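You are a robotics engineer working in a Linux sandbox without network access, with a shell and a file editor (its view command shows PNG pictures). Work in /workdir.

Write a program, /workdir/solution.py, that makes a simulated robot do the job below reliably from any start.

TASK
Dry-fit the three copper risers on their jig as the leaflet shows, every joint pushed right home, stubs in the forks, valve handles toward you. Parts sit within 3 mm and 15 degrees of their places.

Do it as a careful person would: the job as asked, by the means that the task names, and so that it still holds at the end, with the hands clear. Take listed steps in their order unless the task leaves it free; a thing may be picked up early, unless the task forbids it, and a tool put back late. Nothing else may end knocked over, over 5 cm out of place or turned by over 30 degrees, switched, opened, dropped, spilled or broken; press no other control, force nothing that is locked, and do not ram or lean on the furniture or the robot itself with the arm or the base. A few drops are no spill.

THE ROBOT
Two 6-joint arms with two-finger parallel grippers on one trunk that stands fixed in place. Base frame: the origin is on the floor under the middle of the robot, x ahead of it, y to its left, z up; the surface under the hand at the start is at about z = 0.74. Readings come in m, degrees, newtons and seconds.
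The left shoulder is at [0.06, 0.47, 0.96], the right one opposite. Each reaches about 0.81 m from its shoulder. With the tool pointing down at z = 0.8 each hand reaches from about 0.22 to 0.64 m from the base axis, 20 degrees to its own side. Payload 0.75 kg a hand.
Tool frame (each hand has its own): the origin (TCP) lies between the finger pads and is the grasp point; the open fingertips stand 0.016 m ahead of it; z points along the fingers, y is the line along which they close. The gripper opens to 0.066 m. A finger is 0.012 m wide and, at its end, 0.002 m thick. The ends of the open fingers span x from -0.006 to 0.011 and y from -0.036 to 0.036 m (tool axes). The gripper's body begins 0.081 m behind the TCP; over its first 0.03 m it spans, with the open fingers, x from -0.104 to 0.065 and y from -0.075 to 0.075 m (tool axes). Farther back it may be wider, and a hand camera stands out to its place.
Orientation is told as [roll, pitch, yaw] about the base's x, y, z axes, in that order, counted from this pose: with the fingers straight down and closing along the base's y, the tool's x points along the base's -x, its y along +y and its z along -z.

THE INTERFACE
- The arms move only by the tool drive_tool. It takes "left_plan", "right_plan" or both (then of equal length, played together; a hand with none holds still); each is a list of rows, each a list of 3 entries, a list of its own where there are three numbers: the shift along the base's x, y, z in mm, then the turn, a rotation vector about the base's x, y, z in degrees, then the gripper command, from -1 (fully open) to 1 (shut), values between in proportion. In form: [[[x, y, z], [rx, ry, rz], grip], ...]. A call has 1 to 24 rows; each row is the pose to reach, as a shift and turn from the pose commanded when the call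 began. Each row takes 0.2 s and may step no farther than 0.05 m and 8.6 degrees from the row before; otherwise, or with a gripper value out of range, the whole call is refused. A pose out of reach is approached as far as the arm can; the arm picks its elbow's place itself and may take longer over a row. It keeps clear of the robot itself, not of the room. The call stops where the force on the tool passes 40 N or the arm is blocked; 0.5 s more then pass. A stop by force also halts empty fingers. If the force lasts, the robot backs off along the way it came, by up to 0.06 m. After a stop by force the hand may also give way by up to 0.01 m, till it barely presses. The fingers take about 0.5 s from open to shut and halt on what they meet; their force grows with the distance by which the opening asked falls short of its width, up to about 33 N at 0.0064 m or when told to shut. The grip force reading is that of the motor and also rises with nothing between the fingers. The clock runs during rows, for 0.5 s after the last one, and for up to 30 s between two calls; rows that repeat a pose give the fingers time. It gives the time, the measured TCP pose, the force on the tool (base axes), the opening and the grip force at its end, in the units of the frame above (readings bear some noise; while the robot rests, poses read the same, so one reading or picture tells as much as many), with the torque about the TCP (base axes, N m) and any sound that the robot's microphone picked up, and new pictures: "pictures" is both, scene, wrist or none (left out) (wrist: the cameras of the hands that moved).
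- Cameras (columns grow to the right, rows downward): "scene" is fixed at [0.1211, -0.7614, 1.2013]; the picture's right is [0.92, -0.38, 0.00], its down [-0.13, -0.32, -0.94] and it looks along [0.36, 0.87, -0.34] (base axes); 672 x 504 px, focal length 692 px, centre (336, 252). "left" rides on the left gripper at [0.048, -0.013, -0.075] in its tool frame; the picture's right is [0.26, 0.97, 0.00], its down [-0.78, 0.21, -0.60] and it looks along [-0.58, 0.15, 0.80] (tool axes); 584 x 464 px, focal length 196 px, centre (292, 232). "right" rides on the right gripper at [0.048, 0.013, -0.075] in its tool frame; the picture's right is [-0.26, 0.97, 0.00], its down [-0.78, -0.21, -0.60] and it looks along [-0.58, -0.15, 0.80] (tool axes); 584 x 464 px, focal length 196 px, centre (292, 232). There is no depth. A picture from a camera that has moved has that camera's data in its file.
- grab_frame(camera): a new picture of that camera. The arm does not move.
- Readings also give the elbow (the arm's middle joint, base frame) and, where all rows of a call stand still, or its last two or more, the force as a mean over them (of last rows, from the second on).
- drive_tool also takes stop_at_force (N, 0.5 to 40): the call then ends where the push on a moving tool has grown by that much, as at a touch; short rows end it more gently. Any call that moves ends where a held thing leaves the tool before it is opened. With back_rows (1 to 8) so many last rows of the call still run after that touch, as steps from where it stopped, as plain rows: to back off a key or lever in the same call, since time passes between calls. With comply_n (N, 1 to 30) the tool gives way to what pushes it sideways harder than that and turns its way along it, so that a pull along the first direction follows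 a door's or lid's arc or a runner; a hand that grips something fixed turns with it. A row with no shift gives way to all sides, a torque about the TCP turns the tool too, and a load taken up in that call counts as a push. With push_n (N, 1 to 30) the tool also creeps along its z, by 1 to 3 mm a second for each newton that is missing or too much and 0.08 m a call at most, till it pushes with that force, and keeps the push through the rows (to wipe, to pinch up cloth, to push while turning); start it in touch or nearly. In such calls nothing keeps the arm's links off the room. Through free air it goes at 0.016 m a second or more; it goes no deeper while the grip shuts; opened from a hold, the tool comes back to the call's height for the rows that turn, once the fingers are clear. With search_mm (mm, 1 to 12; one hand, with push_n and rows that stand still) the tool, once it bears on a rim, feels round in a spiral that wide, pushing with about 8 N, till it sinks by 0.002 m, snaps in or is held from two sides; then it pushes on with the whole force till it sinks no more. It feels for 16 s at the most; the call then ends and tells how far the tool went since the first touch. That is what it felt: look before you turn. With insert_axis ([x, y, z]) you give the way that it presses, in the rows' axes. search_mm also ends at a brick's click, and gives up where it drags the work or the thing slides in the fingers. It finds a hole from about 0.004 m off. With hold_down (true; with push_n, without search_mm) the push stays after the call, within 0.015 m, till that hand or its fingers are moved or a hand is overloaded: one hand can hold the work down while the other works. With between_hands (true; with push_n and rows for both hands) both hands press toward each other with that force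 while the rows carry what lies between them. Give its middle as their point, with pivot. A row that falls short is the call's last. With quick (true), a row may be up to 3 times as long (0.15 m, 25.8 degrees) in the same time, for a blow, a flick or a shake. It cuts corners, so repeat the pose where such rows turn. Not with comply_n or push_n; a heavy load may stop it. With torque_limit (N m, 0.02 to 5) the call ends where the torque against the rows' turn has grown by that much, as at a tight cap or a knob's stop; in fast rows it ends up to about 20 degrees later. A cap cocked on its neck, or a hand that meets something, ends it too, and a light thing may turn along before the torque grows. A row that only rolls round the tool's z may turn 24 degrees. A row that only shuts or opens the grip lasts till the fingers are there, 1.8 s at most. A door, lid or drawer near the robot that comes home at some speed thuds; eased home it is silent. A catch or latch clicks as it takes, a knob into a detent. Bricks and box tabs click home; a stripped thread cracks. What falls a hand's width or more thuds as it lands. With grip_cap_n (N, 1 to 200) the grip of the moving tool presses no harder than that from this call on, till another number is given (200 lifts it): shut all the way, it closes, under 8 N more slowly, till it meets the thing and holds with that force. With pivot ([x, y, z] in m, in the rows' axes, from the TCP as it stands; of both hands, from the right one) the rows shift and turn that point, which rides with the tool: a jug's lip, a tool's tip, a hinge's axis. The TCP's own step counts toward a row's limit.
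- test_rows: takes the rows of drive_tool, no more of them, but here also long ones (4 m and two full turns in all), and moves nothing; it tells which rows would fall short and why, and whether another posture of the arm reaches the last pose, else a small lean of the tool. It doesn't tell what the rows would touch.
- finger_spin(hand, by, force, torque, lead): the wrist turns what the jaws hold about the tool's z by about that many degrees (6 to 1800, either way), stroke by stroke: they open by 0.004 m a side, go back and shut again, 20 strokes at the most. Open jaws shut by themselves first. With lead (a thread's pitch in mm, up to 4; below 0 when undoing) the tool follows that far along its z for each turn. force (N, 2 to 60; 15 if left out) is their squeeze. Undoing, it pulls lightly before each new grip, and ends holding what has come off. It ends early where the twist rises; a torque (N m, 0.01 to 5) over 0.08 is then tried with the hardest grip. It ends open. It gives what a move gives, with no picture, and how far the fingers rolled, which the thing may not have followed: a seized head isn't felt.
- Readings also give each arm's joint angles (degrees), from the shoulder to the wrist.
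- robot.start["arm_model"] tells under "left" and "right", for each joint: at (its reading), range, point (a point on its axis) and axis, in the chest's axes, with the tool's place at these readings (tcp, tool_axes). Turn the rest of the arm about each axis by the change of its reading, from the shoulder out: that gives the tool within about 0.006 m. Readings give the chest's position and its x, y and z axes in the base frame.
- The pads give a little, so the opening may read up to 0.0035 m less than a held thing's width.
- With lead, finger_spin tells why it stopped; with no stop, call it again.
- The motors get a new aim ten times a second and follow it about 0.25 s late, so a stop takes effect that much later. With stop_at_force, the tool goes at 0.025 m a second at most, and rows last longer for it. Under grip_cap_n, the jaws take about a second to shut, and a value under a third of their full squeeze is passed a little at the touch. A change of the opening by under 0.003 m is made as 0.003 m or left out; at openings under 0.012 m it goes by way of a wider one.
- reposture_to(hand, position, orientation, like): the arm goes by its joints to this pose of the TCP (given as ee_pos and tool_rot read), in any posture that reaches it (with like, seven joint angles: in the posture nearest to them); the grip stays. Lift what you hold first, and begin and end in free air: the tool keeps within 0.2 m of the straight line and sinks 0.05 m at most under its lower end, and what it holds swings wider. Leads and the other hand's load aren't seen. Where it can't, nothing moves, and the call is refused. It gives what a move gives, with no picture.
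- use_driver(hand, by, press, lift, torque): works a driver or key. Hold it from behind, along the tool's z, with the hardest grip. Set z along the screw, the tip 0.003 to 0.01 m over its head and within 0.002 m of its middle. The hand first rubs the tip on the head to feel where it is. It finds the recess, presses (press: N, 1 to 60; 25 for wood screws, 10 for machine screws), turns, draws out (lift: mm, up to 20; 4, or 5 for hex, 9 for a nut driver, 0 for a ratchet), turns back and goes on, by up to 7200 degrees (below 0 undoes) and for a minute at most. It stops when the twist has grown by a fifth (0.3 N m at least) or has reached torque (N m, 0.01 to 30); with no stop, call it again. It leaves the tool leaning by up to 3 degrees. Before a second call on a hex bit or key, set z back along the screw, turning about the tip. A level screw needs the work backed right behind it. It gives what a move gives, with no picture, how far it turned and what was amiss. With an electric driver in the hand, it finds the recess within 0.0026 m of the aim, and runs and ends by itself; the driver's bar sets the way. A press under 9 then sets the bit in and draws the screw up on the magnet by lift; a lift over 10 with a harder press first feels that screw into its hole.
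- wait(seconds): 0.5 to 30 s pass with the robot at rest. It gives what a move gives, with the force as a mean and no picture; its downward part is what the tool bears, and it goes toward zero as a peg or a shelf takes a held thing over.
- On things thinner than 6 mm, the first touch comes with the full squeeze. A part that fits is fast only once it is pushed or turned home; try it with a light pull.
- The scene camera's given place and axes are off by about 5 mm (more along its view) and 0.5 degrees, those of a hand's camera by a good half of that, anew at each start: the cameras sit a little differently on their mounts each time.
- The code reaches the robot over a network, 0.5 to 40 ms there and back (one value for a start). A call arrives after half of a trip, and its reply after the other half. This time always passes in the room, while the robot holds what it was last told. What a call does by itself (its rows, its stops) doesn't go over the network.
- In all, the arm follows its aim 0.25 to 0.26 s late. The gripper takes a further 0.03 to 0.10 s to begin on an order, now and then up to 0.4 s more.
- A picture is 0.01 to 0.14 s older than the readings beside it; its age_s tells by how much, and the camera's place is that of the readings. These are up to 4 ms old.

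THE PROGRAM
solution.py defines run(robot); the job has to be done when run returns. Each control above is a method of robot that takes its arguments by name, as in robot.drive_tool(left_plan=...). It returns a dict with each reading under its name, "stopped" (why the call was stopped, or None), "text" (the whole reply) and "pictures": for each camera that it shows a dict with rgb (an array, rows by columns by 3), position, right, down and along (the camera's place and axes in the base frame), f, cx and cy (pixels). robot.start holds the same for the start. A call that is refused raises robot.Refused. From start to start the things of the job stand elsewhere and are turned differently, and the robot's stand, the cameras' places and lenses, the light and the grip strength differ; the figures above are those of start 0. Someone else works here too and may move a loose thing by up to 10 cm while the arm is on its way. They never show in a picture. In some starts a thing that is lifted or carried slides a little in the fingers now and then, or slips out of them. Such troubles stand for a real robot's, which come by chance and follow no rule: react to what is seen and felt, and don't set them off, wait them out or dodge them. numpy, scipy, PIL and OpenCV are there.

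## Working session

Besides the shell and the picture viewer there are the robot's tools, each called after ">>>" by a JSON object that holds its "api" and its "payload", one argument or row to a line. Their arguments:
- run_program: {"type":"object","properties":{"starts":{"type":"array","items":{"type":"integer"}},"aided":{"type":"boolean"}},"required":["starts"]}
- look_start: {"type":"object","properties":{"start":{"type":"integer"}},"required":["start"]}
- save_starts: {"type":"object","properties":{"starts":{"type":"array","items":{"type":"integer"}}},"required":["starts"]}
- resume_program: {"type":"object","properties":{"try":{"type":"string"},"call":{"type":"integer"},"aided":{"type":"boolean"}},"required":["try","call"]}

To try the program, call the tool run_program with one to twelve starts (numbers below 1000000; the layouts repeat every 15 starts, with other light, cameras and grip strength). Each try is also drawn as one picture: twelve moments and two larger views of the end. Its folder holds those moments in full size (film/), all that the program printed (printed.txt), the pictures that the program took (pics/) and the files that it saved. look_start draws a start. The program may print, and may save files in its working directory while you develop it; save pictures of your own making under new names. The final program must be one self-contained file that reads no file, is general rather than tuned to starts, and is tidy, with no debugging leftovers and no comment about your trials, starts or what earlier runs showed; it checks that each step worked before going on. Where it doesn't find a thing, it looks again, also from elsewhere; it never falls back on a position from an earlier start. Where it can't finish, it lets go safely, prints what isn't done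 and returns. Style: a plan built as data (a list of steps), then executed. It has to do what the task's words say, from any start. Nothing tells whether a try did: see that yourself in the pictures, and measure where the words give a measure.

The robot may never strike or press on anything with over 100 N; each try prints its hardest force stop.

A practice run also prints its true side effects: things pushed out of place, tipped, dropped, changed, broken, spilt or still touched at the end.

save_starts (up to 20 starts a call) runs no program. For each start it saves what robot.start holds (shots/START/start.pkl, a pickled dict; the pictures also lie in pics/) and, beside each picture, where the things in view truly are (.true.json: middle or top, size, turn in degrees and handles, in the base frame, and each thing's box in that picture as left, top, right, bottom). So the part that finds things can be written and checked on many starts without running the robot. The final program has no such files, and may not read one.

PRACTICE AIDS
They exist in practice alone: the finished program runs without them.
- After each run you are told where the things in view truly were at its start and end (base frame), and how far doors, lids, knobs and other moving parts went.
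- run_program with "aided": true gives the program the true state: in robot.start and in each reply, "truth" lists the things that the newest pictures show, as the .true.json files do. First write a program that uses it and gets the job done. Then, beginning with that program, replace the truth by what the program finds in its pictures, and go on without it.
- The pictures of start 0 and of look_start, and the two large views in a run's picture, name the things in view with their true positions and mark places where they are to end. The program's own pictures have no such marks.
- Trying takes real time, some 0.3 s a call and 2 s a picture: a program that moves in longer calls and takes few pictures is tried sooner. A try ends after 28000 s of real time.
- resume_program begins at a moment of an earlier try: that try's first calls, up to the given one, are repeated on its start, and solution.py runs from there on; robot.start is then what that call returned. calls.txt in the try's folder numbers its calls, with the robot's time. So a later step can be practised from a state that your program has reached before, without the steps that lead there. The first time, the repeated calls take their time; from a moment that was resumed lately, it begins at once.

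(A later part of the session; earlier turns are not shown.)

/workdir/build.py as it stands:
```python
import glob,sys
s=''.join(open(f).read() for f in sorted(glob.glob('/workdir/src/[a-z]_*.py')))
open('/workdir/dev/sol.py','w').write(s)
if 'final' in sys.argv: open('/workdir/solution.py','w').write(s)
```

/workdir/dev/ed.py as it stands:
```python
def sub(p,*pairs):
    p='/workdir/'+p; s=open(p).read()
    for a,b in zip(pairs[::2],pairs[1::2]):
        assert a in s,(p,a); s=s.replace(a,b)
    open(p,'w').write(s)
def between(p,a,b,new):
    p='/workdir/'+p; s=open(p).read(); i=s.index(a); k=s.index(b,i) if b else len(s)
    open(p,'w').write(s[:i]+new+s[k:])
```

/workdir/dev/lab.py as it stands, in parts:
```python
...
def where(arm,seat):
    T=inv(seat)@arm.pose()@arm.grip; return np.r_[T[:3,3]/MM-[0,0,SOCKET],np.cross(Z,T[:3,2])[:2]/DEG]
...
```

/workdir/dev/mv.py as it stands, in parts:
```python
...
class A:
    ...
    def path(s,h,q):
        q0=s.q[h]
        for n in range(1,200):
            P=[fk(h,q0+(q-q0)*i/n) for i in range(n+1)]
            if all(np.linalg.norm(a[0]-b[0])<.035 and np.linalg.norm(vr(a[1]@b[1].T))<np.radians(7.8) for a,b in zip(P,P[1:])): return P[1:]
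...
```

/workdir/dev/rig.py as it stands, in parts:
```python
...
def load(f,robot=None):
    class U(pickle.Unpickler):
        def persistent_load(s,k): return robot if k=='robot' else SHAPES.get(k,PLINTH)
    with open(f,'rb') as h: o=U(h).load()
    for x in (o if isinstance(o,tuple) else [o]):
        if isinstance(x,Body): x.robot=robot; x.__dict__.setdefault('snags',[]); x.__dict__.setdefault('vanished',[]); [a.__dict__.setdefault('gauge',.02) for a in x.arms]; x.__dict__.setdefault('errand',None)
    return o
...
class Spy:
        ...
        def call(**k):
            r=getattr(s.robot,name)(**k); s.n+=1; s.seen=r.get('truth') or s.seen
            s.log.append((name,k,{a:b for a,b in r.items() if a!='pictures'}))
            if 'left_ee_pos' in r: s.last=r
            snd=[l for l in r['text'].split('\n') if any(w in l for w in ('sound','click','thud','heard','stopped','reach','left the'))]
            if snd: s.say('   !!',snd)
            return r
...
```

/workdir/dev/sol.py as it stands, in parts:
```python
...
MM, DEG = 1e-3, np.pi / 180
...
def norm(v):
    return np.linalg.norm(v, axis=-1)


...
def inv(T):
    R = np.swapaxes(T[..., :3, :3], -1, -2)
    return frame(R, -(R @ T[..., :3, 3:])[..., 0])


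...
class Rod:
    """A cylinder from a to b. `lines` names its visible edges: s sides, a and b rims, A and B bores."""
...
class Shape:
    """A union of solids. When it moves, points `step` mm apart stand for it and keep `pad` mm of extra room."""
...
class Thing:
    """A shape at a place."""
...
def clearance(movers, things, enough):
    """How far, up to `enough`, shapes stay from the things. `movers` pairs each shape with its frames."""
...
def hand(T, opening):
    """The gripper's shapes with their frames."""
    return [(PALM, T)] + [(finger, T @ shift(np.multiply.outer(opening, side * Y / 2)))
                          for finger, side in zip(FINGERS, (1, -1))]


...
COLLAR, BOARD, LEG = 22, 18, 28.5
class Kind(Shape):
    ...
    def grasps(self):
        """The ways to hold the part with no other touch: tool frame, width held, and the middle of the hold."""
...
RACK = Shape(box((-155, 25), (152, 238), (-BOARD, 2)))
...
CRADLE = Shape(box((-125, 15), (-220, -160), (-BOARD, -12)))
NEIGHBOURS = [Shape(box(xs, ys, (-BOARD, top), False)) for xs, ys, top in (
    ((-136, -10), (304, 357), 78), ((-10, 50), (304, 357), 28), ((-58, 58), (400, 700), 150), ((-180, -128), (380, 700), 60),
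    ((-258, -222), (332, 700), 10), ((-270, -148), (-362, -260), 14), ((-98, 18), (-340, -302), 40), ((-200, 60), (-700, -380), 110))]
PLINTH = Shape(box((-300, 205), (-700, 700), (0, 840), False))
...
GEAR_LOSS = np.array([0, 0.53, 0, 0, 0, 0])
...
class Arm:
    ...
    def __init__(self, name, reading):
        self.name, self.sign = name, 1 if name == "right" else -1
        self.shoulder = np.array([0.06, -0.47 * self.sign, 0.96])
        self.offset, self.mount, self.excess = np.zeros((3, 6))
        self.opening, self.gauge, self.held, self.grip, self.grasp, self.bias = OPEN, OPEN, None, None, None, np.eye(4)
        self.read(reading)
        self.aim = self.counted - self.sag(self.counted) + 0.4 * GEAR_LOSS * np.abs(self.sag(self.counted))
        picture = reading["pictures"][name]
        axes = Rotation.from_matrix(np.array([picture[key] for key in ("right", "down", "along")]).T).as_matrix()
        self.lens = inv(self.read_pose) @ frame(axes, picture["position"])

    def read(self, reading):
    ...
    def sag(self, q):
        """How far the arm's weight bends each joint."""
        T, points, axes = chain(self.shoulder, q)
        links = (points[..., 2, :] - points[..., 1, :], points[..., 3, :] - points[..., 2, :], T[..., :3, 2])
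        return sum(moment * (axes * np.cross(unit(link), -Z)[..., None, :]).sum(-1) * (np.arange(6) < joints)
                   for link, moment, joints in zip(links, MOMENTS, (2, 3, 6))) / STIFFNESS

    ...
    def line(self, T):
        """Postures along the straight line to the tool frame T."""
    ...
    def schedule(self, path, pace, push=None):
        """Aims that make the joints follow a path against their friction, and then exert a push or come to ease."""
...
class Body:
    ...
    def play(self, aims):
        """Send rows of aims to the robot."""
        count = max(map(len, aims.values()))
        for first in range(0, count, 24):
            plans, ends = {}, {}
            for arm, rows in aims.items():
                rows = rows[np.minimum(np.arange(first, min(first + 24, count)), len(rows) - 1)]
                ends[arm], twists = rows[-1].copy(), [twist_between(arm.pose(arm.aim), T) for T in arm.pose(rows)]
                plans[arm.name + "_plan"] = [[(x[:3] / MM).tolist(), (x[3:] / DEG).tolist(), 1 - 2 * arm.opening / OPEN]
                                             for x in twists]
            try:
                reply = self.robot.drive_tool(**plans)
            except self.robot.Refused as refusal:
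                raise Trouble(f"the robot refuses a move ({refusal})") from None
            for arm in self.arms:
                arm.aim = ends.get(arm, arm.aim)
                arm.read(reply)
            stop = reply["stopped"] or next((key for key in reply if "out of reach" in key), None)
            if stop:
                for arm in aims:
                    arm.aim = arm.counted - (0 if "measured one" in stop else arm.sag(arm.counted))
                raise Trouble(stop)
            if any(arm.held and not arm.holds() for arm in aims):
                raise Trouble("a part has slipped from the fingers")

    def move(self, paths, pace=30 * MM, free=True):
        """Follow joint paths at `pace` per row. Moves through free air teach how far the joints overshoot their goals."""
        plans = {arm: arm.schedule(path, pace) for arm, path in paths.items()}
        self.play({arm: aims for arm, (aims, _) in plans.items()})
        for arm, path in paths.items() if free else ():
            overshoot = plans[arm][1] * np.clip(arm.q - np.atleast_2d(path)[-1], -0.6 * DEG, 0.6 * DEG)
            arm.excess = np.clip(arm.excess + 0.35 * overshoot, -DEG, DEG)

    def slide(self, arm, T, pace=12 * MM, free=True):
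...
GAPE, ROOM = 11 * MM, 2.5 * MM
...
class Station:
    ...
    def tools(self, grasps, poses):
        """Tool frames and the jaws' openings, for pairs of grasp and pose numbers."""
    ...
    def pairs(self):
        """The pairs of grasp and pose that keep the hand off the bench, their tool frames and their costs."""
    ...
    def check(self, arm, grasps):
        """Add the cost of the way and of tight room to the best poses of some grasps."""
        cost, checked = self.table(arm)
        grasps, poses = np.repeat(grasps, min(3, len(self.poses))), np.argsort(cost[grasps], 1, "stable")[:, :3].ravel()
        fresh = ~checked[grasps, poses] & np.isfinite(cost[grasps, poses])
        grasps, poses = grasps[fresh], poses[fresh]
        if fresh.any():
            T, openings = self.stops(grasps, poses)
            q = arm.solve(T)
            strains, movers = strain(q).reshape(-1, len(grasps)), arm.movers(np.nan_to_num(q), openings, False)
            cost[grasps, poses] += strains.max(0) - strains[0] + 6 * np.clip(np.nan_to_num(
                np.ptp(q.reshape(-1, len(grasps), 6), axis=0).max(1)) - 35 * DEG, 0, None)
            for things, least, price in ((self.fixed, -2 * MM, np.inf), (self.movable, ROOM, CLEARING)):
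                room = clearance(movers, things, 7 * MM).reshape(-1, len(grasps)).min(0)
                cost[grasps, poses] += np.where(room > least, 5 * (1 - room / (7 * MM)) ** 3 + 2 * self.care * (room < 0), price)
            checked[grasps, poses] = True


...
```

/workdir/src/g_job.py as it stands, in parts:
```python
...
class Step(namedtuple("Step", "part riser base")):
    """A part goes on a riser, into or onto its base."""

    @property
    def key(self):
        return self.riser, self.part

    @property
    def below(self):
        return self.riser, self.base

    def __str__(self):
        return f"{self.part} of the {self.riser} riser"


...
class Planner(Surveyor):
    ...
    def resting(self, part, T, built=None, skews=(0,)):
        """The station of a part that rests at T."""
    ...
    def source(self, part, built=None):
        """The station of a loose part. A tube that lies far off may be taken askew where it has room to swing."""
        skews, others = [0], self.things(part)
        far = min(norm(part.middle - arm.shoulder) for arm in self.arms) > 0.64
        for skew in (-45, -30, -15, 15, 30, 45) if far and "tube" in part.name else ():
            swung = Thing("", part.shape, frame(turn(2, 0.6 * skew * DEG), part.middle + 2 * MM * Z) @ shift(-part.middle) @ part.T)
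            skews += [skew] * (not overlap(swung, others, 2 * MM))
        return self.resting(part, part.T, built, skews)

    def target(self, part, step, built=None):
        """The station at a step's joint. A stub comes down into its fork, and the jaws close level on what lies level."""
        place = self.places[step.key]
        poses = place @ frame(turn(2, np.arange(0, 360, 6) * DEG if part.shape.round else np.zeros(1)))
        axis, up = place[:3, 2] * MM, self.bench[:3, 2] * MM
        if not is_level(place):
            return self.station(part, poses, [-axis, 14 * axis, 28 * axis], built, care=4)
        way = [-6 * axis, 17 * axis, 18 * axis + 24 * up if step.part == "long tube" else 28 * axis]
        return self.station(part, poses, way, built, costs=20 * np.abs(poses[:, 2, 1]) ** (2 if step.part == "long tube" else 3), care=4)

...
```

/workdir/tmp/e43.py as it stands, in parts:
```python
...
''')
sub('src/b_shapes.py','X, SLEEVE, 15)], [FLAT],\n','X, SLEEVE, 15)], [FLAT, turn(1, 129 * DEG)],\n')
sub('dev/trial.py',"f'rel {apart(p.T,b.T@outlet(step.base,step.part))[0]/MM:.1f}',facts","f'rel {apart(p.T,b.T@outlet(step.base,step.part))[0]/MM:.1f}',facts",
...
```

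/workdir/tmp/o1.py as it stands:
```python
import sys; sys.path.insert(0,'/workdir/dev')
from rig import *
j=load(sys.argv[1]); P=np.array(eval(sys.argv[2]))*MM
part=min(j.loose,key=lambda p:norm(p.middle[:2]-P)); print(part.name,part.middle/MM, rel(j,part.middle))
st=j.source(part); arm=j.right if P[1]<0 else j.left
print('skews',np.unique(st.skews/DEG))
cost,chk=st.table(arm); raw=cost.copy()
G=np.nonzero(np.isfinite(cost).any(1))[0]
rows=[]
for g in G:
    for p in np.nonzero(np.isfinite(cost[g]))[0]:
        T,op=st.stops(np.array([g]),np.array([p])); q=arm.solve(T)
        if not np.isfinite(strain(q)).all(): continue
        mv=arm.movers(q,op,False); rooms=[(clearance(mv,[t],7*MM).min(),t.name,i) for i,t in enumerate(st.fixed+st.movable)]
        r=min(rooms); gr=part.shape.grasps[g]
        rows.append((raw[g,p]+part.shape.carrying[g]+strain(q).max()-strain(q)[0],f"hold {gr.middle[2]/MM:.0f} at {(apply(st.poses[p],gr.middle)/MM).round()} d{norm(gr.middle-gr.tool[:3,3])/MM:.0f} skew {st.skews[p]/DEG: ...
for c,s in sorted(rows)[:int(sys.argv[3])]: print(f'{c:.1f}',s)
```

View /workdir/tmp/m.png

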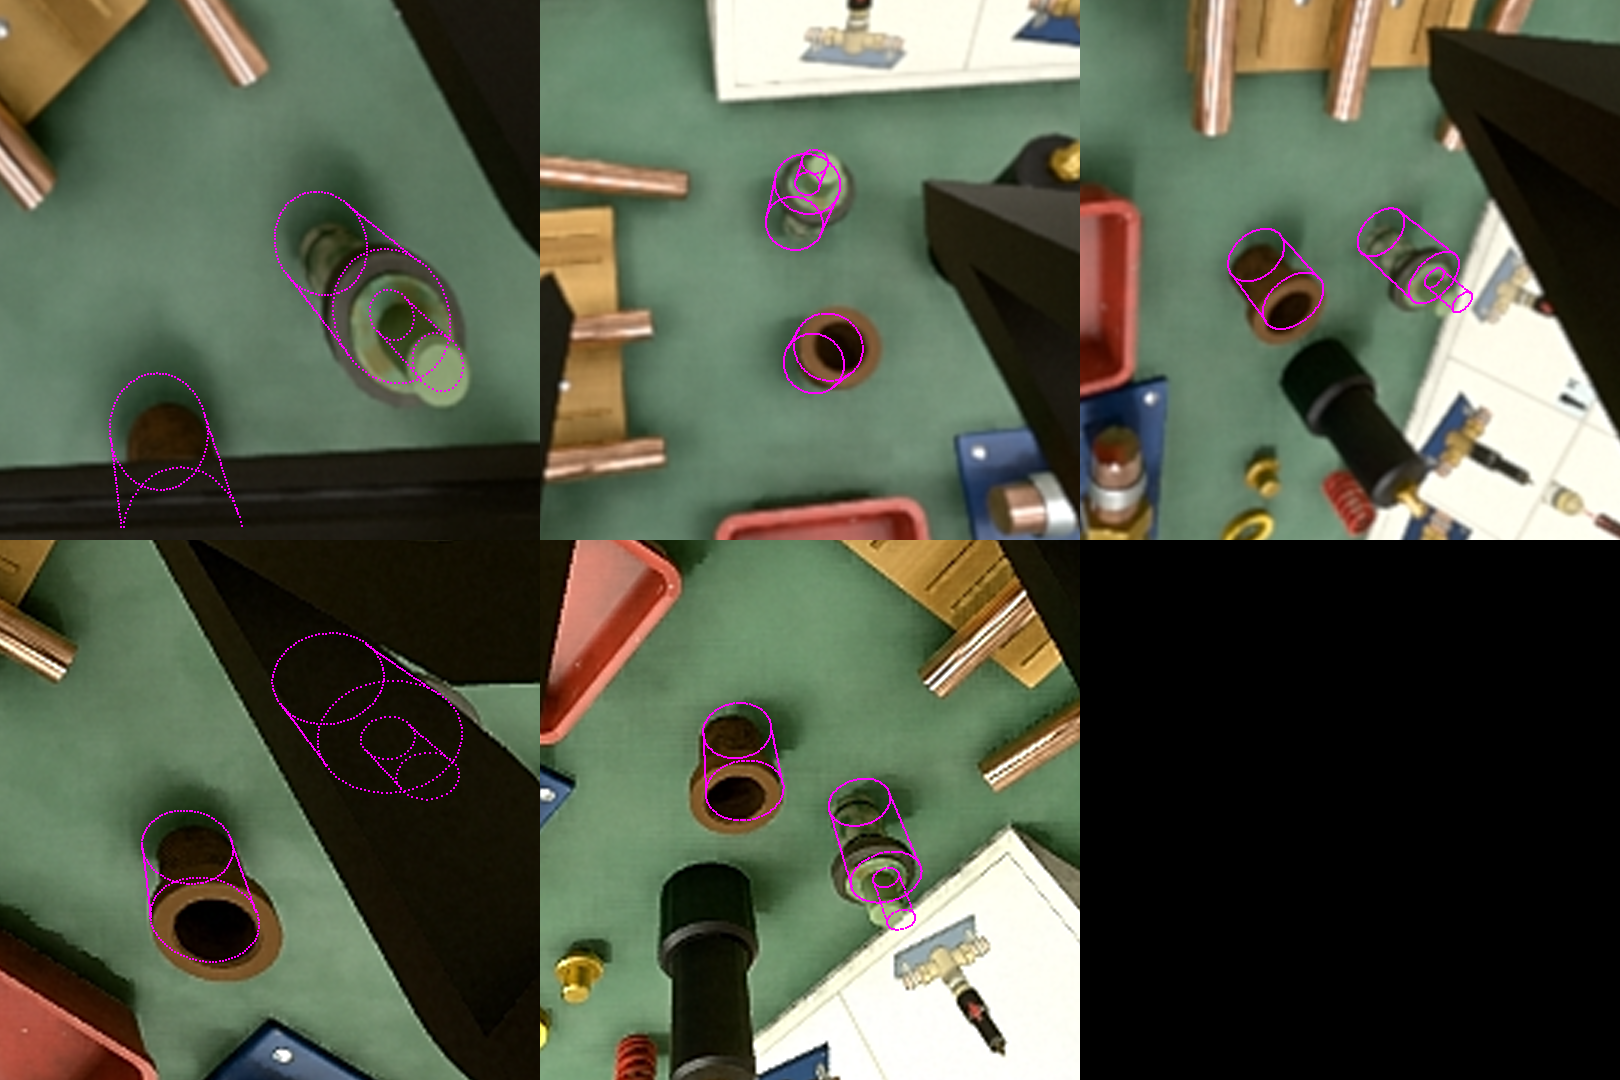

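```bash
cd /workdir && python3 - <<'E'
import pickle,numpy as np
for run,a,b in [('044_start39',250,2000),('045_start50',440,2000)]:
    L=pickle.load(open(f'/workdir/runs/{run}/log.pkl','rb'))
    print(run,len(L),[(i+1,r['right_ee_pos'][2]) for i,(_,k,r) in enumerate(L) if a<i<b and 'right_joint angles' in r and 'right_plan' in k and np.abs(np.array(r['right_joint angles'])-[0,-20,0,100,0,80,0]).max()<7 and len(k['right_plan'])>3])
    for i,(_,k,r) in enumerate(L):
        if i>a:
            t=[l for l in r['text'].split('\n') if ':' not in l or any(w in l for w in ('reach','stop','command'))]
            if t and _=='drive_tool': print('  ',i+1,t)
E
```

```text
044_start39 749 [(353, 1.1473), (360, 1.1478), (386, 1.1467), (469, 1.1192), (488, 1.1192), (508, 1.1193), (532, 1.1177), (555, 1.1181), (568, 1.1178), (582, 1.1176), (614, 1.1188), (639, 1.1184), (656, 1.1198), (667, 1.1185), (678, 1.1186), (713, 1.1172), (737, 1.1182), (749, 1.1184)]
   253 ['right hand out of reach, approached as far as the arm can: row 6 (row 6: joint 2 at its end (1 is at the shoulder); short by 0.008 m and 1.0 degrees)']
   256 ['stops so far: 1, the hardest at 40 N', 'stopped in row 6 (right hand): the force on the tool passed its limit at 40 N (the readings are from after the stop); the commanded pose is now the measured one']
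   259 ['stops so far: 1, the hardest at 40 N']
   260 ['stops so far: 1, the hardest at 40 N']
   261 ['stops so far: 1, the hardest at 40 N']
   262 ['stops so far: 1, the hardest at 40 N']
   263 ['stops so far: 1, the hardest at 40 N']
   266 ['stops so far: 1, the hardest at 40 N']
   267 ['stops so far: 1, the hardest at 40 N']
   268 ['stops so far: 1, the hardest at 40 N']
   269 ['stops so far: 1, the hardest at 40 N']
   270 ['stops so far: 1, the hardest at 40 N']
   273 ['stops so far: 1, the hardest at 40 N']
   274 ['stops so far: 1, the hardest at 40 N']
   275 ['stops so far: 1, the hardest at 40 N']
   276 ['stops so far: 1, the hardest at 40 N']
   277 ['stops so far: 1, the hardest at 40 N']
   280 ['stops so far: 1, the hardest at 40 N']
   281 ['stops so far: 1, the hardest at 40 N']
   282 ['stops so far: 1, the hardest at 40 N']
   283 ['stops so far: 1, the hardest at 40 N']
   284 ['stops so far: 1, the hardest at 40 N']
   285 ['stops so far: 1, the hardest at 40 N']
   288 ['stops so far: 1, the hardest at 40 N']
   289 ['stops so far: 1, the hardest at 40 N']
   290 ['stops so far: 1, the hardest at 40 N']
   291 ['stops so far: 1, the hardest at 40 N']
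   292 ['stops so far: 1, the hardest at 40 N']
   295 ['stops so far: 1, the hardest at 40 N']
   296 ['stops so far: 1, the hardest at 40 N']
   297 ['stops so far: 1, the hardest at 40 N']
   298 ['stops so far: 1, the hardest at 40 N']
   299 ['stops so far: 1, the hardest at 40 N']
   304 ['stops so far: 1, the hardest at 40 N']
   305 ['stops so far: 1, the hardest at 40 N']
   350 ['stops so far: 1, the hardest at 40 N']
   351 ['stops so far: 1, the hardest at 40 N']
   352 ['stops so far: 1, the hardest at 40 N']
   353 ['stops so far: 1, the hardest at 40 N']
   354 ['stops so far: 1, the hardest at 40 N']
   356 ['stops so far: 1, the hardest at 40 N']
   357 ['stops so far: 1, the hardest at 40 N']
   358 ['stops so far: 1, the hardest at 40 N']
   360 ['stops so far: 1, the hardest at 40 N']
   361 ['stops so far: 1, the hardest at 40 N']
   362 ['stops so far: 1, the hardest at 40 N']
   364 ['stops so far: 1, the hardest at 40 N']
   365 ['stops so far: 1, the hardest at 40 N']
   366 ['stops so far: 1, the hardest at 40 N']
   368 ['stops so far: 1, the hardest at 40 N']
   369 ['stops so far: 1, the hardest at 40 N']
   370 ['stops so far: 1, the hardest at 40 N']
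   371 ['stops so far: 1, the hardest at 40 N']
   372 ['stops so far: 1, the hardest at 40 N']
   373 ['stops so far: 1, the hardest at 40 N']
   374 ['stops so far: 1, the hardest at 40 N']
   375 ['stops so far: 1, the hardest at 40 N']
   376 ['stops so far: 1, the hardest at 40 N']
   377 ['stops so far: 1, the hardest at 40 N']
   378 ['stops so far: 1, the hardest at 40 N']
   379 ['stops so far: 1, the hardest at 40 N']
   380 ['stops so far: 1, the hardest at 40 N']
   381 ['stops so far: 1, the hardest at 40 N']
   382 ['stops so far: 1, the hardest at 40 N']
   383 ['stops so far: 1, the hardest at 40 N']
   384 ['stops so far: 1, the hardest at 40 N']
   385 ['stops so far: 1, the hardest at 40 N']
   386 ['stops so far: 1, the hardest at 40 N']
   387 ['stops so far: 1, the hardest at 40 N']
   388 ['stops so far: 1, the hardest at 40 N']
   389 ['stops so far: 1, the hardest at 40 N']
   391 ['stops so far: 1, the hardest at 40 N']
   392 ['stops so far: 1, the hardest at 40 N']
   393 ['stops so far: 1, the hardest at 40 N']
   394 ['stops so far: 1, the hardest at 40 N']
   395 ['stops so far: 1, the hardest at 40 N']
   396 ['stops so far: 1, the hardest at 40 N']
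   397 ['stops so far: 1, the hardest at 40 N']
   398 ['stops so far: 1, the hardest at 40 N']
   399 ['stops so far: 1, the hardest at 40 N']
   400 ['stops so far: 1, the hardest at 40 N']
   401 ['stops so far: 1, the hardest at 40 N']
   402 ['stops so far: 1, the hardest at 40 N']
   403 ['stops so far: 1, the hardest at 40 N']
   404 ['stops so far: 1, the hardest at 40 N']
   405 ['stops so far: 1, the hardest at 40 N']
   407 ['stops so far: 1, the hardest at 40 N']
   408 ['stops so far: 1, the hardest at 40 N']
   409 ['stops so far: 1, the hardest at 40 N']
   410 ['stops so far: 1, the hardest at 40 N']
   411 ['stops so far: 1, the hardest at 40 N']
   412 ['stops so far: 1, the hardest at 40 N']
   413 ['stops so far: 1, the hardest at 40 N']
   414 ['stops so far: 1, the hardest at 40 N']
   415 ['stops so far: 1, the hardest at 40 N']
   416 ['stops so far: 1, the hardest at 40 N']
   417 ['stops so far: 1, the hardest at 40 N']
   418 ['stops so far: 1, the hardest at 40 N']
   421 ['stops so far: 1, the hardest at 40 N']
   422 ['stops so far: 1, the hardest at 40 N']
   423 ['stops so far: 1, the hardest at 40 N']
   424 ['stops so far: 1, the hardest at 40 N']
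   425 ['right hand out of reach, approached as far as the arm can: row 13 (row 13: joint 2 at its end (1 is at the shoulder); short by 0.003 m and 0.0 degrees)', 'stops so far: 1, the hardest at 40 N']
   428 ['stops so far: 1, the hardest at 40 N']
   429 ['stops so far: 1, the hardest at 40 N']
   430 ['stops so far: 1, the hardest at 40 N']
   431 ['stops so far: 1, the hardest at 40 N']
   432 ['stops so far: 1, the hardest at 40 N']
   435 ['stops so far: 1, the hardest at 40 N']
   436 ['stops so far: 1, the hardest at 40 N']
   437 ['stops so far: 1, the hardest at 40 N']
   438 ['stops so far: 1, the hardest at 40 N']
   441 ['stops so far: 1, the hardest at 40 N']
   442 ['stops so far: 1, the hardest at 40 N']
   443 ['stops so far: 1, the hardest at 40 N']
   444 ['stops so far: 1, the hardest at 40 N']
   445 ['stops so far: 1, the hardest at 40 N']
   446 ['stops so far: 1, the hardest at 40 N']
   447 ['stops so far: 1, the hardest at 40 N']
   450 ['stops so far: 1, the hardest at 40 N']
   451 ['stops so far: 1, the hardest at 40 N']
   452 ['stops so far: 1, the hardest at 40 N']
   453 ['stops so far: 1, the hardest at 40 N']
   454 ['stops so far: 1, the hardest at 40 N']
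   457 ['stops so far: 1, the hardest at 40 N']
   458 ['stops so far: 1, the hardest at 40 N']
   459 ['stops so far: 1, the hardest at 40 N']
   460 ['stops so far: 1, the hardest at 40 N']
   461 ['stops so far: 1, the hardest at 40 N']
   464 ['stops so far: 1, the hardest at 40 N']
   465 ['stops so far: 1, the hardest at 40 N']
   466 ['stops so far: 1, the hardest at 40 N']
   469 ['stops so far: 1, the hardest at 40 N']
   470 ['stops so far: 1, the hardest at 40 N']
   472 ['stops so far: 1, the hardest at 40 N']
   473 ['stops so far: 1, the hardest at 40 N']
   474 ['stops so far: 1, the hardest at 40 N']
   475 ['stops so far: 1, the hardest at 40 N']
   477 ['stops so far: 1, the hardest at 40 N']
   478 ['stops so far: 1, the hardest at 40 N']
   479 ['stops so far: 1, the hardest at 40 N']
   480 ['stops so far: 1, the hardest at 40 N']
   481 ['stops so far: 1, the hardest at 40 N']
   482 ['stops so far: 1, the hardest at 40 N']
   483 ['stops so far: 1, the hardest at 40 N']
   484 ['stops so far: 1, the hardest at 40 N']
   485 ['stops so far: 1, the hardest at 40 N']
   486 ['stops so far: 1, the hardest at 40 N']
   487 ['stops so far: 1, the hardest at 40 N']
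   488 ['stops so far: 1, the hardest at 40 N']
   489 ['stops so far: 1, the hardest at 40 N']
   491 ['stops so far: 1, the hardest at 40 N']
   493 ['stops so far: 1, the hardest at 40 N']
   495 ['stops so far: 1, the hardest at 40 N']
   497 ['stops so far: 1, the hardest at 40 N']
   499 ['stops so far: 1, the hardest at 40 N']
   500 ['stops so far: 1, the hardest at 40 N']
   502 ['stops so far: 1, the hardest at 40 N']
   504 ['stops so far: 1, the hardest at 40 N']
   506 ['stops so far: 1, the hardest at 40 N']
   508 ['stops so far: 1, the hardest at 40 N']
   509 ['stops so far: 1, the hardest at 40 N']
   510 ['stops so far: 1, the hardest at 40 N']
   512 ['stops so far: 1, the hardest at 40 N']
   514 ['stops so far: 1, the hardest at 40 N']
   516 ['stops so far: 1, the hardest at 40 N']
   518 ['stops so far: 1, the hardest at 40 N']
   520 ['stops so far: 1, the hardest at 40 N']
   521 ['stops so far: 1, the hardest at 40 N']
   522 ['stops so far: 1, the hardest at 40 N']
   523 ['stops so far: 1, the hardest at 40 N']
   525 ['stops so far: 1, the hardest at 40 N']
   526 ['stops so far: 1, the hardest at 40 N']
   528 ['stops so far: 1, the hardest at 40 N']
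   530 ['stops so far: 1, the hardest at 40 N']
   532 ['stops so far: 1, the hardest at 40 N']
   533 ['stops so far: 1, the hardest at 40 N']
   535 ['stops so far: 1, the hardest at 40 N']
   536 ['stops so far: 1, the hardest at 40 N']
   538 ['stops so far: 1, the hardest at 40 N']
   539 ['stops so far: 1, the hardest at 40 N']
   541 ['stops so far: 1, the hardest at 40 N']
   543 ['stops so far: 1, the hardest at 40 N']
   544 ['stops so far: 1, the hardest at 40 N']
   546 ['stops so far: 1, the hardest at 40 N']
   547 ['stops so far: 1, the hardest at 40 N']
   549 ['stops so far: 1, the hardest at 40 N']
   551 ['stops so far: 1, the hardest at 40 N']
   553 ['stops so far: 1, the hardest at 40 N']
   555 ['stops so far: 1, the hardest at 40 N']
   556 ['stops so far: 1, the hardest at 40 N']
   557 ['stops so far: 1, the hardest at 40 N']
   559 ['stops so far: 1, the hardest at 40 N']
   561 ['stops so far: 1, the hardest at 40 N']
   563 ['stops so far: 1, the hardest at 40 N']
   565 ['stops so far: 1, the hardest at 40 N']
   567 ['stops so far: 1, the hardest at 40 N']
   568 ['stops so far: 1, the hardest at 40 N']
   569 ['stops so far: 1, the hardest at 40 N']
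   570 ['stops so far: 1, the hardest at 40 N']
   572 ['stops so far: 1, the hardest at 40 N']
   573 ['stops so far: 1, the hardest at 40 N']
   575 ['stops so far: 1, the hardest at 40 N']
   576 ['stops so far: 1, the hardest at 40 N']
   578 ['stops so far: 1, the hardest at 40 N']
   580 ['stops so far: 1, the hardest at 40 N']
   582 ['stops so far: 1, the hardest at 40 N']
   583 ['stops so far: 1, the hardest at 40 N']
   584 ['stops so far: 1, the hardest at 40 N']
   585 ['stops so far: 1, the hardest at 40 N']
   587 ['stops so far: 1, the hardest at 40 N']
   589 ['stops so far: 1, the hardest at 40 N']
   591 ['stops so far: 1, the hardest at 40 N']
   593 ['stops so far: 1, the hardest at 40 N']
   595 ['stops so far: 1, the hardest at 40 N']
   597 ['stops so far: 1, the hardest at 40 N']
   599 ['stops so far: 1, the hardest at 40 N']
   601 ['stops so far: 1, the hardest at 40 N']
   603 ['stops so far: 1, the hardest at 40 N']
   605 ['stops so far: 1, the hardest at 40 N']
   606 ['stops so far: 1, the hardest at 40 N']
   608 ['stops so far: 1, the hardest at 40 N']
   610 ['stops so far: 1, the hardest at 40 N']
   612 ['stops so far: 1, the hardest at 40 N']
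   614 ['stops so far: 1, the hardest at 40 N']
   615 ['stops so far: 1, the hardest at 40 N']
   616 ['stops so far: 1, the hardest at 40 N']
   618 ['stops so far: 1, the hardest at 40 N']
   620 ['stops so far: 1, the hardest at 40 N']
   622 ['stops so far: 1, the hardest at 40 N']
   623 ['stops so far: 1, the hardest at 40 N']
   625 ['stops so far: 1, the hardest at 40 N']
   627 ['stops so far: 1, the hardest at 40 N']
   628 ['stops so far: 1, the hardest at 40 N']
   629 ['stops so far: 1, the hardest at 40 N']
   631 ['stops so far: 1, the hardest at 40 N']
   633 ['stops so far: 1, the hardest at 40 N']
   635 ['stops so far: 1, the hardest at 40 N']
   636 ['stops so far: 1, the hardest at 40 N']
   638 ['stops so far: 1, the hardest at 40 N']
   639 ['stops so far: 1, the hardest at 40 N']
   640 ['stops so far: 1, the hardest at 40 N']
   641 ['stops so far: 1, the hardest at 40 N']
   643 ['stops so far: 1, the hardest at 40 N']
   644 ['stops so far: 1, the hardest at 40 N']
   645 ['stops so far: 1, the hardest at 40 N']
   646 ['stops so far: 1, the hardest at 40 N']
   647 ['stops so far: 1, the hardest at 40 N']
   648 ['stops so far: 1, the hardest at 40 N']
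   649 ['stops so far: 1, the hardest at 40 N']
   650 ['stops so far: 1, the hardest at 40 N']
   651 ['stops so far: 1, the hardest at 40 N']
   652 ['stops so far: 1, the hardest at 40 N']
   653 ['stops so far: 1, the hardest at 40 N']
   654 ['stops so far: 1, the hardest at 40 N']
   655 ['stops so far: 1, the hardest at 40 N']
   656 ['stops so far: 1, the hardest at 40 N']
   657 ['stops so far: 1, the hardest at 40 N']
   658 ['stops so far: 1, the hardest at 40 N']
   659 ['stops so far: 1, the hardest at 40 N']
   661 ['stops so far: 1, the hardest at 40 N']
   662 ['stops so far: 1, the hardest at 40 N']
   663 ['stops so far: 1, the hardest at 40 N']
   664 ['stops so far: 1, the hardest at 40 N']
   666 ['stops so far: 1, the hardest at 40 N']
   667 ['stops so far: 1, the hardest at 40 N']
   668 ['stops so far: 1, the hardest at 40 N']
   669 ['stops so far: 1, the hardest at 40 N']
   671 ['stops so far: 1, the hardest at 40 N']
   672 ['stops so far: 1, the hardest at 40 N']
   673 ['stops so far: 1, the hardest at 40 N']
   674 ['stops so far: 1, the hardest at 40 N']
   676 ['stops so far: 1, the hardest at 40 N']
   678 ['stops so far: 1, the hardest at 40 N']
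   679 ['stops so far: 1, the hardest at 40 N']
   680 ['stops so far: 1, the hardest at 40 N']
   681 ['stops so far: 1, the hardest at 40 N']
   683 ['stops so far: 1, the hardest at 40 N']
   685 ['stops so far: 1, the hardest at 40 N']
   687 ['stops so far: 1, the hardest at 40 N']
   689 ['stops so far: 1, the hardest at 40 N']
   691 ['stops so far: 1, the hardest at 40 N']
   693 ['stops so far: 1, the hardest at 40 N']
   695 ['stops so far: 1, the hardest at 40 N']
   697 ['stops so far: 1, the hardest at 40 N']
   698 ['stops so far: 1, the hardest at 40 N']
   700 ['stops so far: 1, the hardest at 40 N']
   702 ['stops so far: 1, the hardest at 40 N']
   703 ['stops so far: 1, the hardest at 40 N']
   704 ['stops so far: 1, the hardest at 40 N']
   705 ['stops so far: 1, the hardest at 40 N']
   707 ['stops so far: 1, the hardest at 40 N']
   709 ['stops so far: 1, the hardest at 40 N']
   711 ['stops so far: 1, the hardest at 40 N']
   713 ['stops so far: 1, the hardest at 40 N']
   714 ['stops so far: 1, the hardest at 40 N']
   716 ['stops so far: 1, the hardest at 40 N']
   718 ['stops so far: 1, the hardest at 40 N']
   720 ['stops so far: 1, the hardest at 40 N']
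   721 ['stops so far: 1, the hardest at 40 N']
   723 ['stops so far: 1, the hardest at 40 N']
   724 ['stops so far: 1, the hardest at 40 N']
   726 ['stops so far: 1, the hardest at 40 N']
   727 ['stops so far: 1, the hardest at 40 N']
   728 ['stops so far: 1, the hardest at 40 N']
   730 ['stops so far: 1, the hardest at 40 N']
   732 ['stops so far: 1, the hardest at 40 N']
   734 ['stops so far: 1, the hardest at 40 N']
   735 ['stops so far: 1, the hardest at 40 N']
   737 ['stops so far: 1, the hardest at 40 N']
   738 ['stops so far: 1, the hardest at 40 N']
   740 ['stops so far: 1, the hardest at 40 N']
   741 ['stops so far: 1, the hardest at 40 N']
   743 ['stops so far: 1, the hardest at 40 N']
   745 ['stops so far: 1, the hardest at 40 N']
   746 ['stops so far: 1, the hardest at 40 N']
   748 ['stops so far: 1, the hardest at 40 N']
   749 ['stops so far: 1, the hardest at 40 N']
045_start50 562 [(482, 1.1432), (493, 1.1432), (502, 1.1121), (513, 1.111), (522, 1.1115), (531, 1.112), (532, 1.1118), (542, 1.112), (552, 1.1108), (562, 1.112)]
   481 ['stopped in row 6 (right hand): the held thing left the tool; the commanded pose is now the measured one']
   501 ['right hand out of reach, approached as far as the arm can: row 12 (row 12: the arm is stretched; short by 0.004 m and 7.0 degrees)']
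```

```bash
cd /workdir && cp -r src tmp/src_045 && cat dev/ed.py && cat > tmp/e1.py <<'E'
import sys; sys.path.insert(0,'/workdir/dev')
from ed import *
sub('c_arms','''        self.aim = self.counted - self.sag(self.counted) + 0.4 * GEAR_LOSS * np.abs(self.sag(self.counted))
''','''        self.guess_aim()
''')
sub('c_arms','''    @property
    def q(self):''','''    def guess_aim(self):
        """Reckon from the readings what the robot aims at: at the start, and after it has stopped a call."""
        self.aim, self.journeys = self.counted - 0.8 * self.sag(self.counted), 0

    def learn(self, overshoot, far):
        """A move through free air has overshot its goal. The mean over long moves tells how far off the aim was guessed."""
        self.journeys += far
        drift = far * overshoot / (self.journeys + 1)
        self.aim = self.aim + drift
        self.excess = np.clip(self.excess + 0.35 * np.clip(overshoot - drift, -0.6 * DEG, 0.6 * DEG), -DEG, DEG)

    @property
    def q(self):''')
sub('c_arms','''                    arm.aim = arm.counted - (0 if "measured one" in stop else arm.sag(arm.counted))
''','''                    arm.guess_aim()
''')
sub('c_arms','''        """Follow joint paths at `pace` per row. Moves through free air teach how far the joints overshoot their goals."""
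        plans = {arm: arm.schedule(path, pace) for arm, path in paths.items()}
''','''        """Follow joint paths at `pace` per row."""
        plans, starts = {arm: arm.schedule(path, pace) for arm, path in paths.items()}, {arm: arm.q for arm in paths}
''')
sub('c_arms','''            overshoot = plans[arm][1] * np.clip(arm.q - np.atleast_2d(path)[-1], -0.6 * DEG, 0.6 * DEG)
            arm.excess = np.clip(arm.excess + 0.35 * overshoot, -DEG, DEG)
''','''            arm.learn(plans[arm][1] * (arm.q - np.atleast_2d(path)[-1]), np.abs(arm.q - starts[arm]).max() > 30 * DEG)
''')
sub('b_shapes','''((-270, -148), (-362, -260), 14), ((-98, 18), (-340, -302), 40), ((-200, 60), (-700, -380), 110))]''',
'''((-270, -148), (-362, -260), 14), ((-200, 60), (-700, -380), 110))]
NEIGHBOURS += [Shape(Rod((x, -323, -BOARD), (x, -323, top), diameter, "")) for x, top, diameter in (
    (-81, 23, 38), (-1, 21, 40), (-1, 31, 28), (-1, 45, 14))]''')
sub('f_plan','''            checked[grasps, poses] = True
''','''            if self.skews[poses].any():
                cost[grasps, poses] += np.where((self.skews[poses] == 0) | self.swings(grasps, poses), 0, np.inf)
            checked[grasps, poses] = True

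    def swings(self, grasps, poses):
        """Whether askew jaws get down round the part, well within its ends, and it has room to swing into line."""
        (T, openings), grasps = self.tools(grasps, poses), self.kind.grasps[grasps]
        return ((norm(grasps.middle - self.kind.middle) < self.kind.half.max() - (10 + 8 * np.abs(self.skews[poses])) * MM)
                & (clearance(hand(T, openings), [Thing("", self.kind, self.poses[0])], MM) > -ROOM)
                & (clearance([(self.kind, T @ inv(grasps.tool))], self.fixed + self.movable, MM) > -ROOM))
''')
between('g_job','''        """The station of a loose part. A tube that lies far off''','''    def target(''','''        """The station of a loose part. A tube that lies far off may be taken askew."""
        far = min(norm(part.middle - arm.shoulder) for arm in self.arms) > 0.64
        return self.resting(part, part.T, built, range(-45, 46, 15) if far and "tube" in part.name else (0,))

''')
E
python3 tmp/e1.py && python3 build.py && sed -i "s/\[a.__dict__.setdefault('gauge',.02) for a in x.arms\]/[(a.__dict__.setdefault('gauge',.02),a.__dict__.setdefault('journeys',20)) for a in x.arms]/" dev/rig.py && grep -n "def source" -A8 src/g_job.py
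```

```text
def sub(p,*pairs):
    p='/workdir/'+p; s=open(p).read()
    for a,b in zip(pairs[::2],pairs[1::2]):
        assert a in s,(p,a); s=s.replace(a,b)
    open(p,'w').write(s)
def between(p,a,b,new):
    p='/workdir/'+p; s=open(p).read(); i=s.index(a); k=s.index(b,i) if b else len(s)
    open(p,'w').write(s[:i]+new+s[k:])Traceback (most recent call last):
  File "/workdir/tmp/e1.py", line 3, in <module>
    sub('c_arms','''        self.aim = self.counted - self.sag(self.counted) + 0.4 * GEAR_LOSS * np.abs(self.sag(self.counted))
    ~~~^^^^^^^^^^^^^^^^^^^^^^^^^^^^^^^^^^^^^^^^^^^^^^^^^^^^^^^^^^^^^^^^^^^^^^^^^^^^^^^^^^^^^^^^^^^^^^^^^^^^^^^^^^^^^^^^^^^^^^^^
    ''','''        self.guess_aim()
    ^^^^^^^^^^^^^^^^^^^^^^^^^^^^^^^
    ''')
    ^^^^
  File "/workdir/dev/ed.py", line 2, in sub
    p='/workdir/'+p; s=open(p).read()
                       ~~~~^^^
FileNotFoundError: [Errno 2] No such file or directory: '/workdir/c_arms'
```

```bash
cd /workdir && cat > dev/ed.py <<'E'
def path(p): return '/workdir/'+(p if '.' in p else f'src/{p}.py')
def sub(p,*pairs):
    p=path(p); s=open(p).read()
    for a,b in zip(pairs[::2],pairs[1::2]):
        assert a in s,(p,a); s=s.replace(a,b)
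    open(p,'w').write(s)
def between(p,a,b,new):
    p=path(p); s=open(p).read(); i=s.index(a); k=s.index(b,i) if b else len(s)
    open(p,'w').write(s[:i]+new+s[k:])
E
python3 tmp/e1.py && python3 build.py && sed -i "s/\[a.__dict__.setdefault('gauge',.02) for a in x.arms\]/[(a.__dict__.setdefault('gauge',.02),a.__dict__.setdefault('journeys',20)) for a in x.arms]/" dev/rig.py && cat tmp/p2.py dev/ghost.py | head -90
python3 - <<'E'
import sys; sys.path.insert(0,'/workdir/dev')
from ed import *
sub('tmp/o1.py',"part=min(j.loose","j.fixtures=j.fixtures[:4]+[Thing('furniture',s,j.jig.T) for s in (RACK,CRADLE,*NEIGHBOURS)]\npart=min(j.loose",
"        r=min(rooms);","        if min(rooms)[0]<-6*MM: continue\n        sw=st.skews[p]==0 or st.swings(np.array([g]),np.array([p]))[0]\n        r=min(rooms);","f\"hold","f\"{'ok' if sw else 'NO'} hold")
E
OMP_NUM_THREADS=1 python3 tmp/o1.py runs/045_start50/cp0472.pkl '(677,-165)' 45
```

```text
import sys; sys.path.insert(0,'/workdir/dev')
from ghost import *
for n in map(int,sys.argv[1:]):
    j=worldn(n); ghostly(j); print('LAYOUT',n,j.jig.T[:2,3]); t0=t=time.process_time()
    j.make_room(); print(f'  room {time.process_time()-t:.1f}s')
    for step in PLAN:
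        if step==PLAN[6]: t=time.process_time(); j.make_room(); print(f'  room2 {time.process_time()-t:.1f}s')
        for k in range(3):
            t=time.process_time()
            try: j.mount(step); print('  ',step.riser,step.part,f'{time.process_time()-t:.1f}s',flush=True); break
            except Trouble as e:
                print('  TROUBLE',step,e,traceback.format_exc().count('\n'),[f.name for f in traceback.extract_tb(e.__traceback__)],flush=True)
                dump((j.arms,j.loose,j.mounted),f'/workdir/tmp/tr{n}.pkl')
                j.snags.append(j.errand)
                for a in j.arms:
                    if a.held: a.held.T=j.bench@shift((-.2,0,0))@a.held.shape.rests[0]; a.held=None
                    a.counted=PARK-a.offset
        else: j.mounted[step.key]=Thing(step.part,KINDS[step.part],j.places[step.key])
    pickle.dump(j.posts,open(f'/workdir/tmp/posts{n}.pkl','wb')); print('DONE',n,f'cpu {time.process_time()-t0:.0f} sim {j.rows*.2:.0f}',dict(j.routes))
from rig import *
def worldn(n):
    "a planner with the parts found in layout n"
    j0,V,P,T=load(f'/workdir/tmp/sv{n}.pkl'); w=load(f'/workdir/tmp/w{n}.pkl')
    j=Job.__new__(Job); j.arms=w.arms; j.left,j.right=w.arms; j.mounted={}; j.places={}; j.furnish(w.jig.T,P); j.loose=w.parts; j.snags=[]; j.vanished=[]; j.confirmed=[]; j.errand=None
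    for a in j.arms: a.bias=np.eye(4); a.grasp=None; a.excess=np.zeros(6); a.__dict__.pop('friction',None)
    if n==1:
        k=KINDS['blue valve']; j.loose.append(Thing('blue valve',k,j.bench@frame(turn(2,1.),(-.264,.27,0))@k.rests[0]))
    return j
def ghostly(j):
    j.rows=0; j.posts=[]
    def move(paths,pace=30*MM,free=True):
        for a,p in paths.items():
            j.rows+=len(a.schedule(np.atleast_2d(p),pace)[0])+2.5
            a.counted=np.atleast_2d(p)[-1]-a.offset; a.aim=a.counted-a.sag(a.counted)
            if a.held: a.held.T=a.pose()@a.grip
    def jaws(a,o): a.opening=o; a.width=o if o else j.w-.002
    grip=j.grip
    def g(arm,part,grasp,tool): j.w=part.shape.grasps.width[grasp]; grip(arm,part,grasp,tool); part.T=arm.pose()@arm.grip
    def join(arm,step,visit,doubt):
        t=time.process_time(); j.watch(arm,step,visit); o=j.other(arm); w=o.camera()[:3,3]-visit.pose[:3,3]; w0=arm.camera()[:3,3]-visit.pose[:3,3]
        print(f'      watch d{norm(w)/MM:.0f} axis{angle_between(w,visit.pose[:3,2])/DEG:.0f} own{angle_between(w,w0)/DEG:.0f} {time.process_time()-t:.1f}s')
        j.slide(arm,shift(visit.way[1])@visit.tool); j.slide(arm,visit.tool); j.posts.append((step,arm.name,arm.q,arm.grip,visit.pose)); print('      q',(arm.q/DEG).round()); return "home"
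    j.move=move; j.ease=lambda a:None; j.push=lambda a,T,*x:j.slide(a,T); j.set_jaws=jaws; j.look=lambda a:None; j.sights=lambda *a:True; j.grip=g; j.join=join; j.fault=lambda *a:None; j.confirmed=[]; j.snags=[]; j.errand=None
    sol.fit=lambda *a,**k:None
    rt=sol.__dict__.setdefault('route0',sol.route); j.routes=Counter()
    def route(arm,goal,things,berth):
        t=time.process_time(); p=rt(arm,goal,things,berth); j.routes[round(berth/MM),p is not None]+=1; j.routes['t']+=time.process_time()-t; return p
    sol.route=route
    take=j.take
    def tk(part,m): print('    take',told(j,part,m),flush=True); take(part,m)
    j.take=tk
long tube [ 682.88 -159.74  750.47] [31, -216, -9]
skews [-45. -30. -15.   0.  15.  30.  45.]
5.5 ok hold 40 at [ 684. -152.  751.] d12 skew -30 az49/t50/r-0 q [ 21.  64.  57.  61.  25. -78.] room -5.3 furniture11 low 1.9
5.6 ok hold 54 at [ 684. -153.  751.] d12 skew -30 az49/t40/r-0 q [ 22.  66.  46.  32.  35. -49.] room -3.0 furniture13 low 2.0
5.6 ok hold 61 at [ 685. -146.  751.] d12 skew -30 az49/t50/r-0 q [ 21.  64.  55.  59.  25. -76.] room -2.8 furniture11 low 1.9
5.6 ok hold 40 at [ 684. -152.  751.] d12 skew -30 az49/t40/r-0 q [ 22.  66.  46.  32.  35. -49.] room -2.6 furniture13 low 2.0
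5.7 ok hold 33 at [ 686. -145.  751.] d12 skew -30 az49/t50/r-0 q [ 21.  65.  55.  59.  25. -75.] room -1.8 furniture11 low 1.9
5.8 ok hold 68 at [ 687. -140.  751.] d12 skew -30 az49/t50/r-0 q [ 22.  65.  54.  57.  25. -73.] room -1.3 furniture4 low 1.9
5.9 ok hold 26 at [ 687. -139.  751.] d12 skew -30 az49/t50/r-0 q [ 22.  65.  53.  57.  25. -73.] room -1.3 furniture4 low 1.9
5.9 ok hold 61 at [ 685. -146.  751.] d12 skew -30 az49/t40/r-0 q [ 22.  67.  44.  30.  36. -47.] room -0.1 furniture4 low 2.0
5.9 NO hold 89 at [ 675. -201.  750.] d12 skew -30 az49/t30/r-0 q [ 19.  64.  46.  21.  45. -42.] room -4.3 furniture11 low 2.3
5.9 ok hold 33 at [ 686. -145.  751.] d12 skew -30 az49/t40/r-0 q [ 22.  67.  43.  30.  36. -47.] room -0.1 furniture4 low 2.1
5.9 ok hold 19 at [ 678. -188.  750.] d12 skew -30 az49/t30/r-0 q [ 20.  66.  42.  20.  47. -40.] room -5.7 furniture15 low 2.3
5.9 ok hold 75 at [ 678. -187.  750.] d12 skew -30 az49/t30/r-0 q [ 20.  66.  41.  20.  47. -40.] room -5.0 furniture15 low 2.3
6.0 ok hold 26 at [ 679. -181.  750.] d12 skew -30 az49/t30/r-0 q [ 21.  68.  39.  19.  48. -38.] room -5.4 furniture14 low 2.3
6.0 ok hold 75 at [ 688. -133.  751.] d12 skew -30 az49/t50/r-0 q [ 22.  66.  52.  55.  25. -70.] room -0.5 furniture4 low 1.9
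6.0 ok hold 68 at [ 679. -180.  750.] d12 skew -30 az49/t30/r-0 q [ 21.  68.  39.  19.  48. -38.] room -5.4 furniture14 low 2.3
6.1 ok hold 19 at [ 688. -132.  751.] d12 skew -30 az49/t50/r-0 q [ 22.  66.  51.  55.  25. -70.] room -0.5 furniture4 low 1.9
6.2 ok hold 33 at [ 680. -174.  750.] d12 skew -30 az49/t30/r-0 q [ 21.  69.  36.  18.  49. -37.] room -5.7 furniture14 low 2.3
6.2 ok hold 68 at [ 687. -140.  751.] d12 skew -30 az49/t40/r-0 q [ 23.  69.  41.  29.  37. -45.] room -0.1 furniture4 low 2.1
6.2 ok hold 61 at [ 680. -173.  750.] d12 skew -30 az49/t30/r-0 q [ 21.  69.  35.  18.  49. -37.] room -5.7 furniture14 low 2.3
6.2 ok hold 26 at [ 687. -139.  751.] d12 skew -30 az49/t40/r-0 q [ 23.  69.  41.  29.  37. -45.] room -0.1 furniture4 low 2.1
6.2 NO hold 82 at [ 689. -126.  751.] d12 skew -30 az49/t50/r-0 q [ 23.  67.  49.  53.  26. -67.] room -0.4 furniture4 low 1.9
6.3 NO hold 12 at [ 689. -125.  751.] d12 skew -30 az49/t50/r-0 q [ 23.  67.  49.  52.  26. -67.] room -0.4 furniture4 low 1.9
6.5 NO hold 89 at [ 691. -119.  751.] d12 skew -30 az49/t50/r-0 q [ 23.  68.  47.  50.  26. -65.] room 0.0 furniture4 low 2.0
7.0 ok hold 47 at [ 683. -160.  750.] d12 skew -45 az34/t40/r-0 q [ 24.  62.  55.  16.  24. -22.] room -1.8 furniture15 low 2.0
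7.0 ok hold 47 at [ 683. -159.  750.] d12 skew -45 az34/t40/r-0 q [ 25.  62.  55.  16.  24. -22.] room -1.7 furniture15 low 2.0
7.1 ok hold 54 at [ 682. -166.  750.] d12 skew -45 az34/t40/r-0 q [ 24.  61.  57.  17.  23. -24.] room -3.3 furniture15 low 2.0
7.1 ok hold 40 at [ 682. -167.  750.] d12 skew -45 az34/t40/r-0 q [ 24.  61.  57.  17.  23. -24.] room -3.5 furniture15 low 2.0
7.2 ok hold 54 at [ 684. -153.  751.] d12 skew -45 az34/t40/r-0 q [ 25.  63.  53.  14.  25. -20.] room -0.1 furniture4 low 2.0
7.2 ok hold 40 at [ 684. -152.  751.] d12 skew -45 az34/t40/r-0 q [ 25.  63.  53.  14.  25. -20.] room -0.1 furniture4 low 2.0
7.3 ok hold 68 at [ 679. -180.  750.] d12 skew -45 az34/t40/r-0 q [ 23.  59.  60.  21.  22. -28.] room -5.5 furniture15 low 2.0
7.3 ok hold 61 at [ 685. -146.  751.] d12 skew -45 az34/t40/r-0 q [ 26.  64.  51.  13.  26. -19.] room -0.1 furniture4 low 2.1
7.3 ok hold 26 at [ 679. -181.  750.] d12 skew -45 az34/t40/r-0 q [ 23.  59.  61.  21.  22. -29.] room -4.5 furniture15 low 2.0
7.4 ok hold 33 at [ 686. -145.  751.] d12 skew -45 az34/t40/r-0 q [ 26.  64.  50.  13.  26. -18.] room -0.1 furniture4 low 2.1
7.4 ok hold 26 at [ 679. -181.  750.] d12 skew -45 az34/t30/r-0 q [ 23.  64.  46.   9.  41. -16.] room -2.1 furniture4 low 2.3
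7.4 ok hold 68 at [ 679. -180.  750.] d12 skew -45 az34/t30/r0 q [ 23.  65.  45.   9.  41. -16.] room -2.5 furniture4 low 2.3
7.4 ok hold 75 at [ 678. -187.  750.] d12 skew -45 az34/t30/r0 q [ 23.  63.  48.   9.  40. -17.] room -1.0 furniture15 low 2.3
7.4 ok hold 19 at [ 678. -188.  750.] d12 skew -45 az34/t30/r-0 q [ 23.  63.  48.   9.  39. -17.] room -1.0 furniture15 low 2.3
7.4 ok hold 33 at [ 680. -174.  750.] d12 skew -45 az34/t30/r-0 q [ 24.  66.  43.   8.  42. -15.] room -2.5 furniture4 low 2.3
7.4 ok hold 61 at [ 680. -173.  750.] d12 skew -45 az34/t30/r0 q [ 24.  66.  43.   8.  42. -15.] room -2.3 furniture4 low 2.4
7.4 NO hold 82 at [ 677. -194.  750.] d12 skew -45 az34/t30/r0 q [ 22.  62.  50.  10.  39. -18.] room -3.3 furniture15 low 2.3
7.4 NO hold 12 at [ 676. -195.  750.] d12 skew -45 az34/t30/r-0 q [ 22.  62.  50.  10.  38. -19.] room -3.5 furniture15 low 2.3
7.5 ok hold 40 at [ 682. -167.  750.] d12 skew -45 az34/t30/r-0 q [ 24.  67.  40.   7.  43. -14.] room -1.9 furniture4 low 2.4
7.5 ok hold 54 at [ 682. -166.  750.] d12 skew -45 az34/t30/r0 q [ 25.  67.  40.   7.  43. -14.] room -1.9 furniture4 low 2.4
7.5 ok hold 68 at [ 687. -140.  751.] d12 skew -45 az34/t40/r-0 q [ 26.  65.  48.  12.  27. -17.] room -0.1 furniture4 low 2.1
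7.6 ok hold 26 at [ 687. -139.  751.] d12 skew -45 az34/t40/r-0 q [ 26.  65.  48.  12.  27. -17.] room -0.1 furniture4 low 2.1
```

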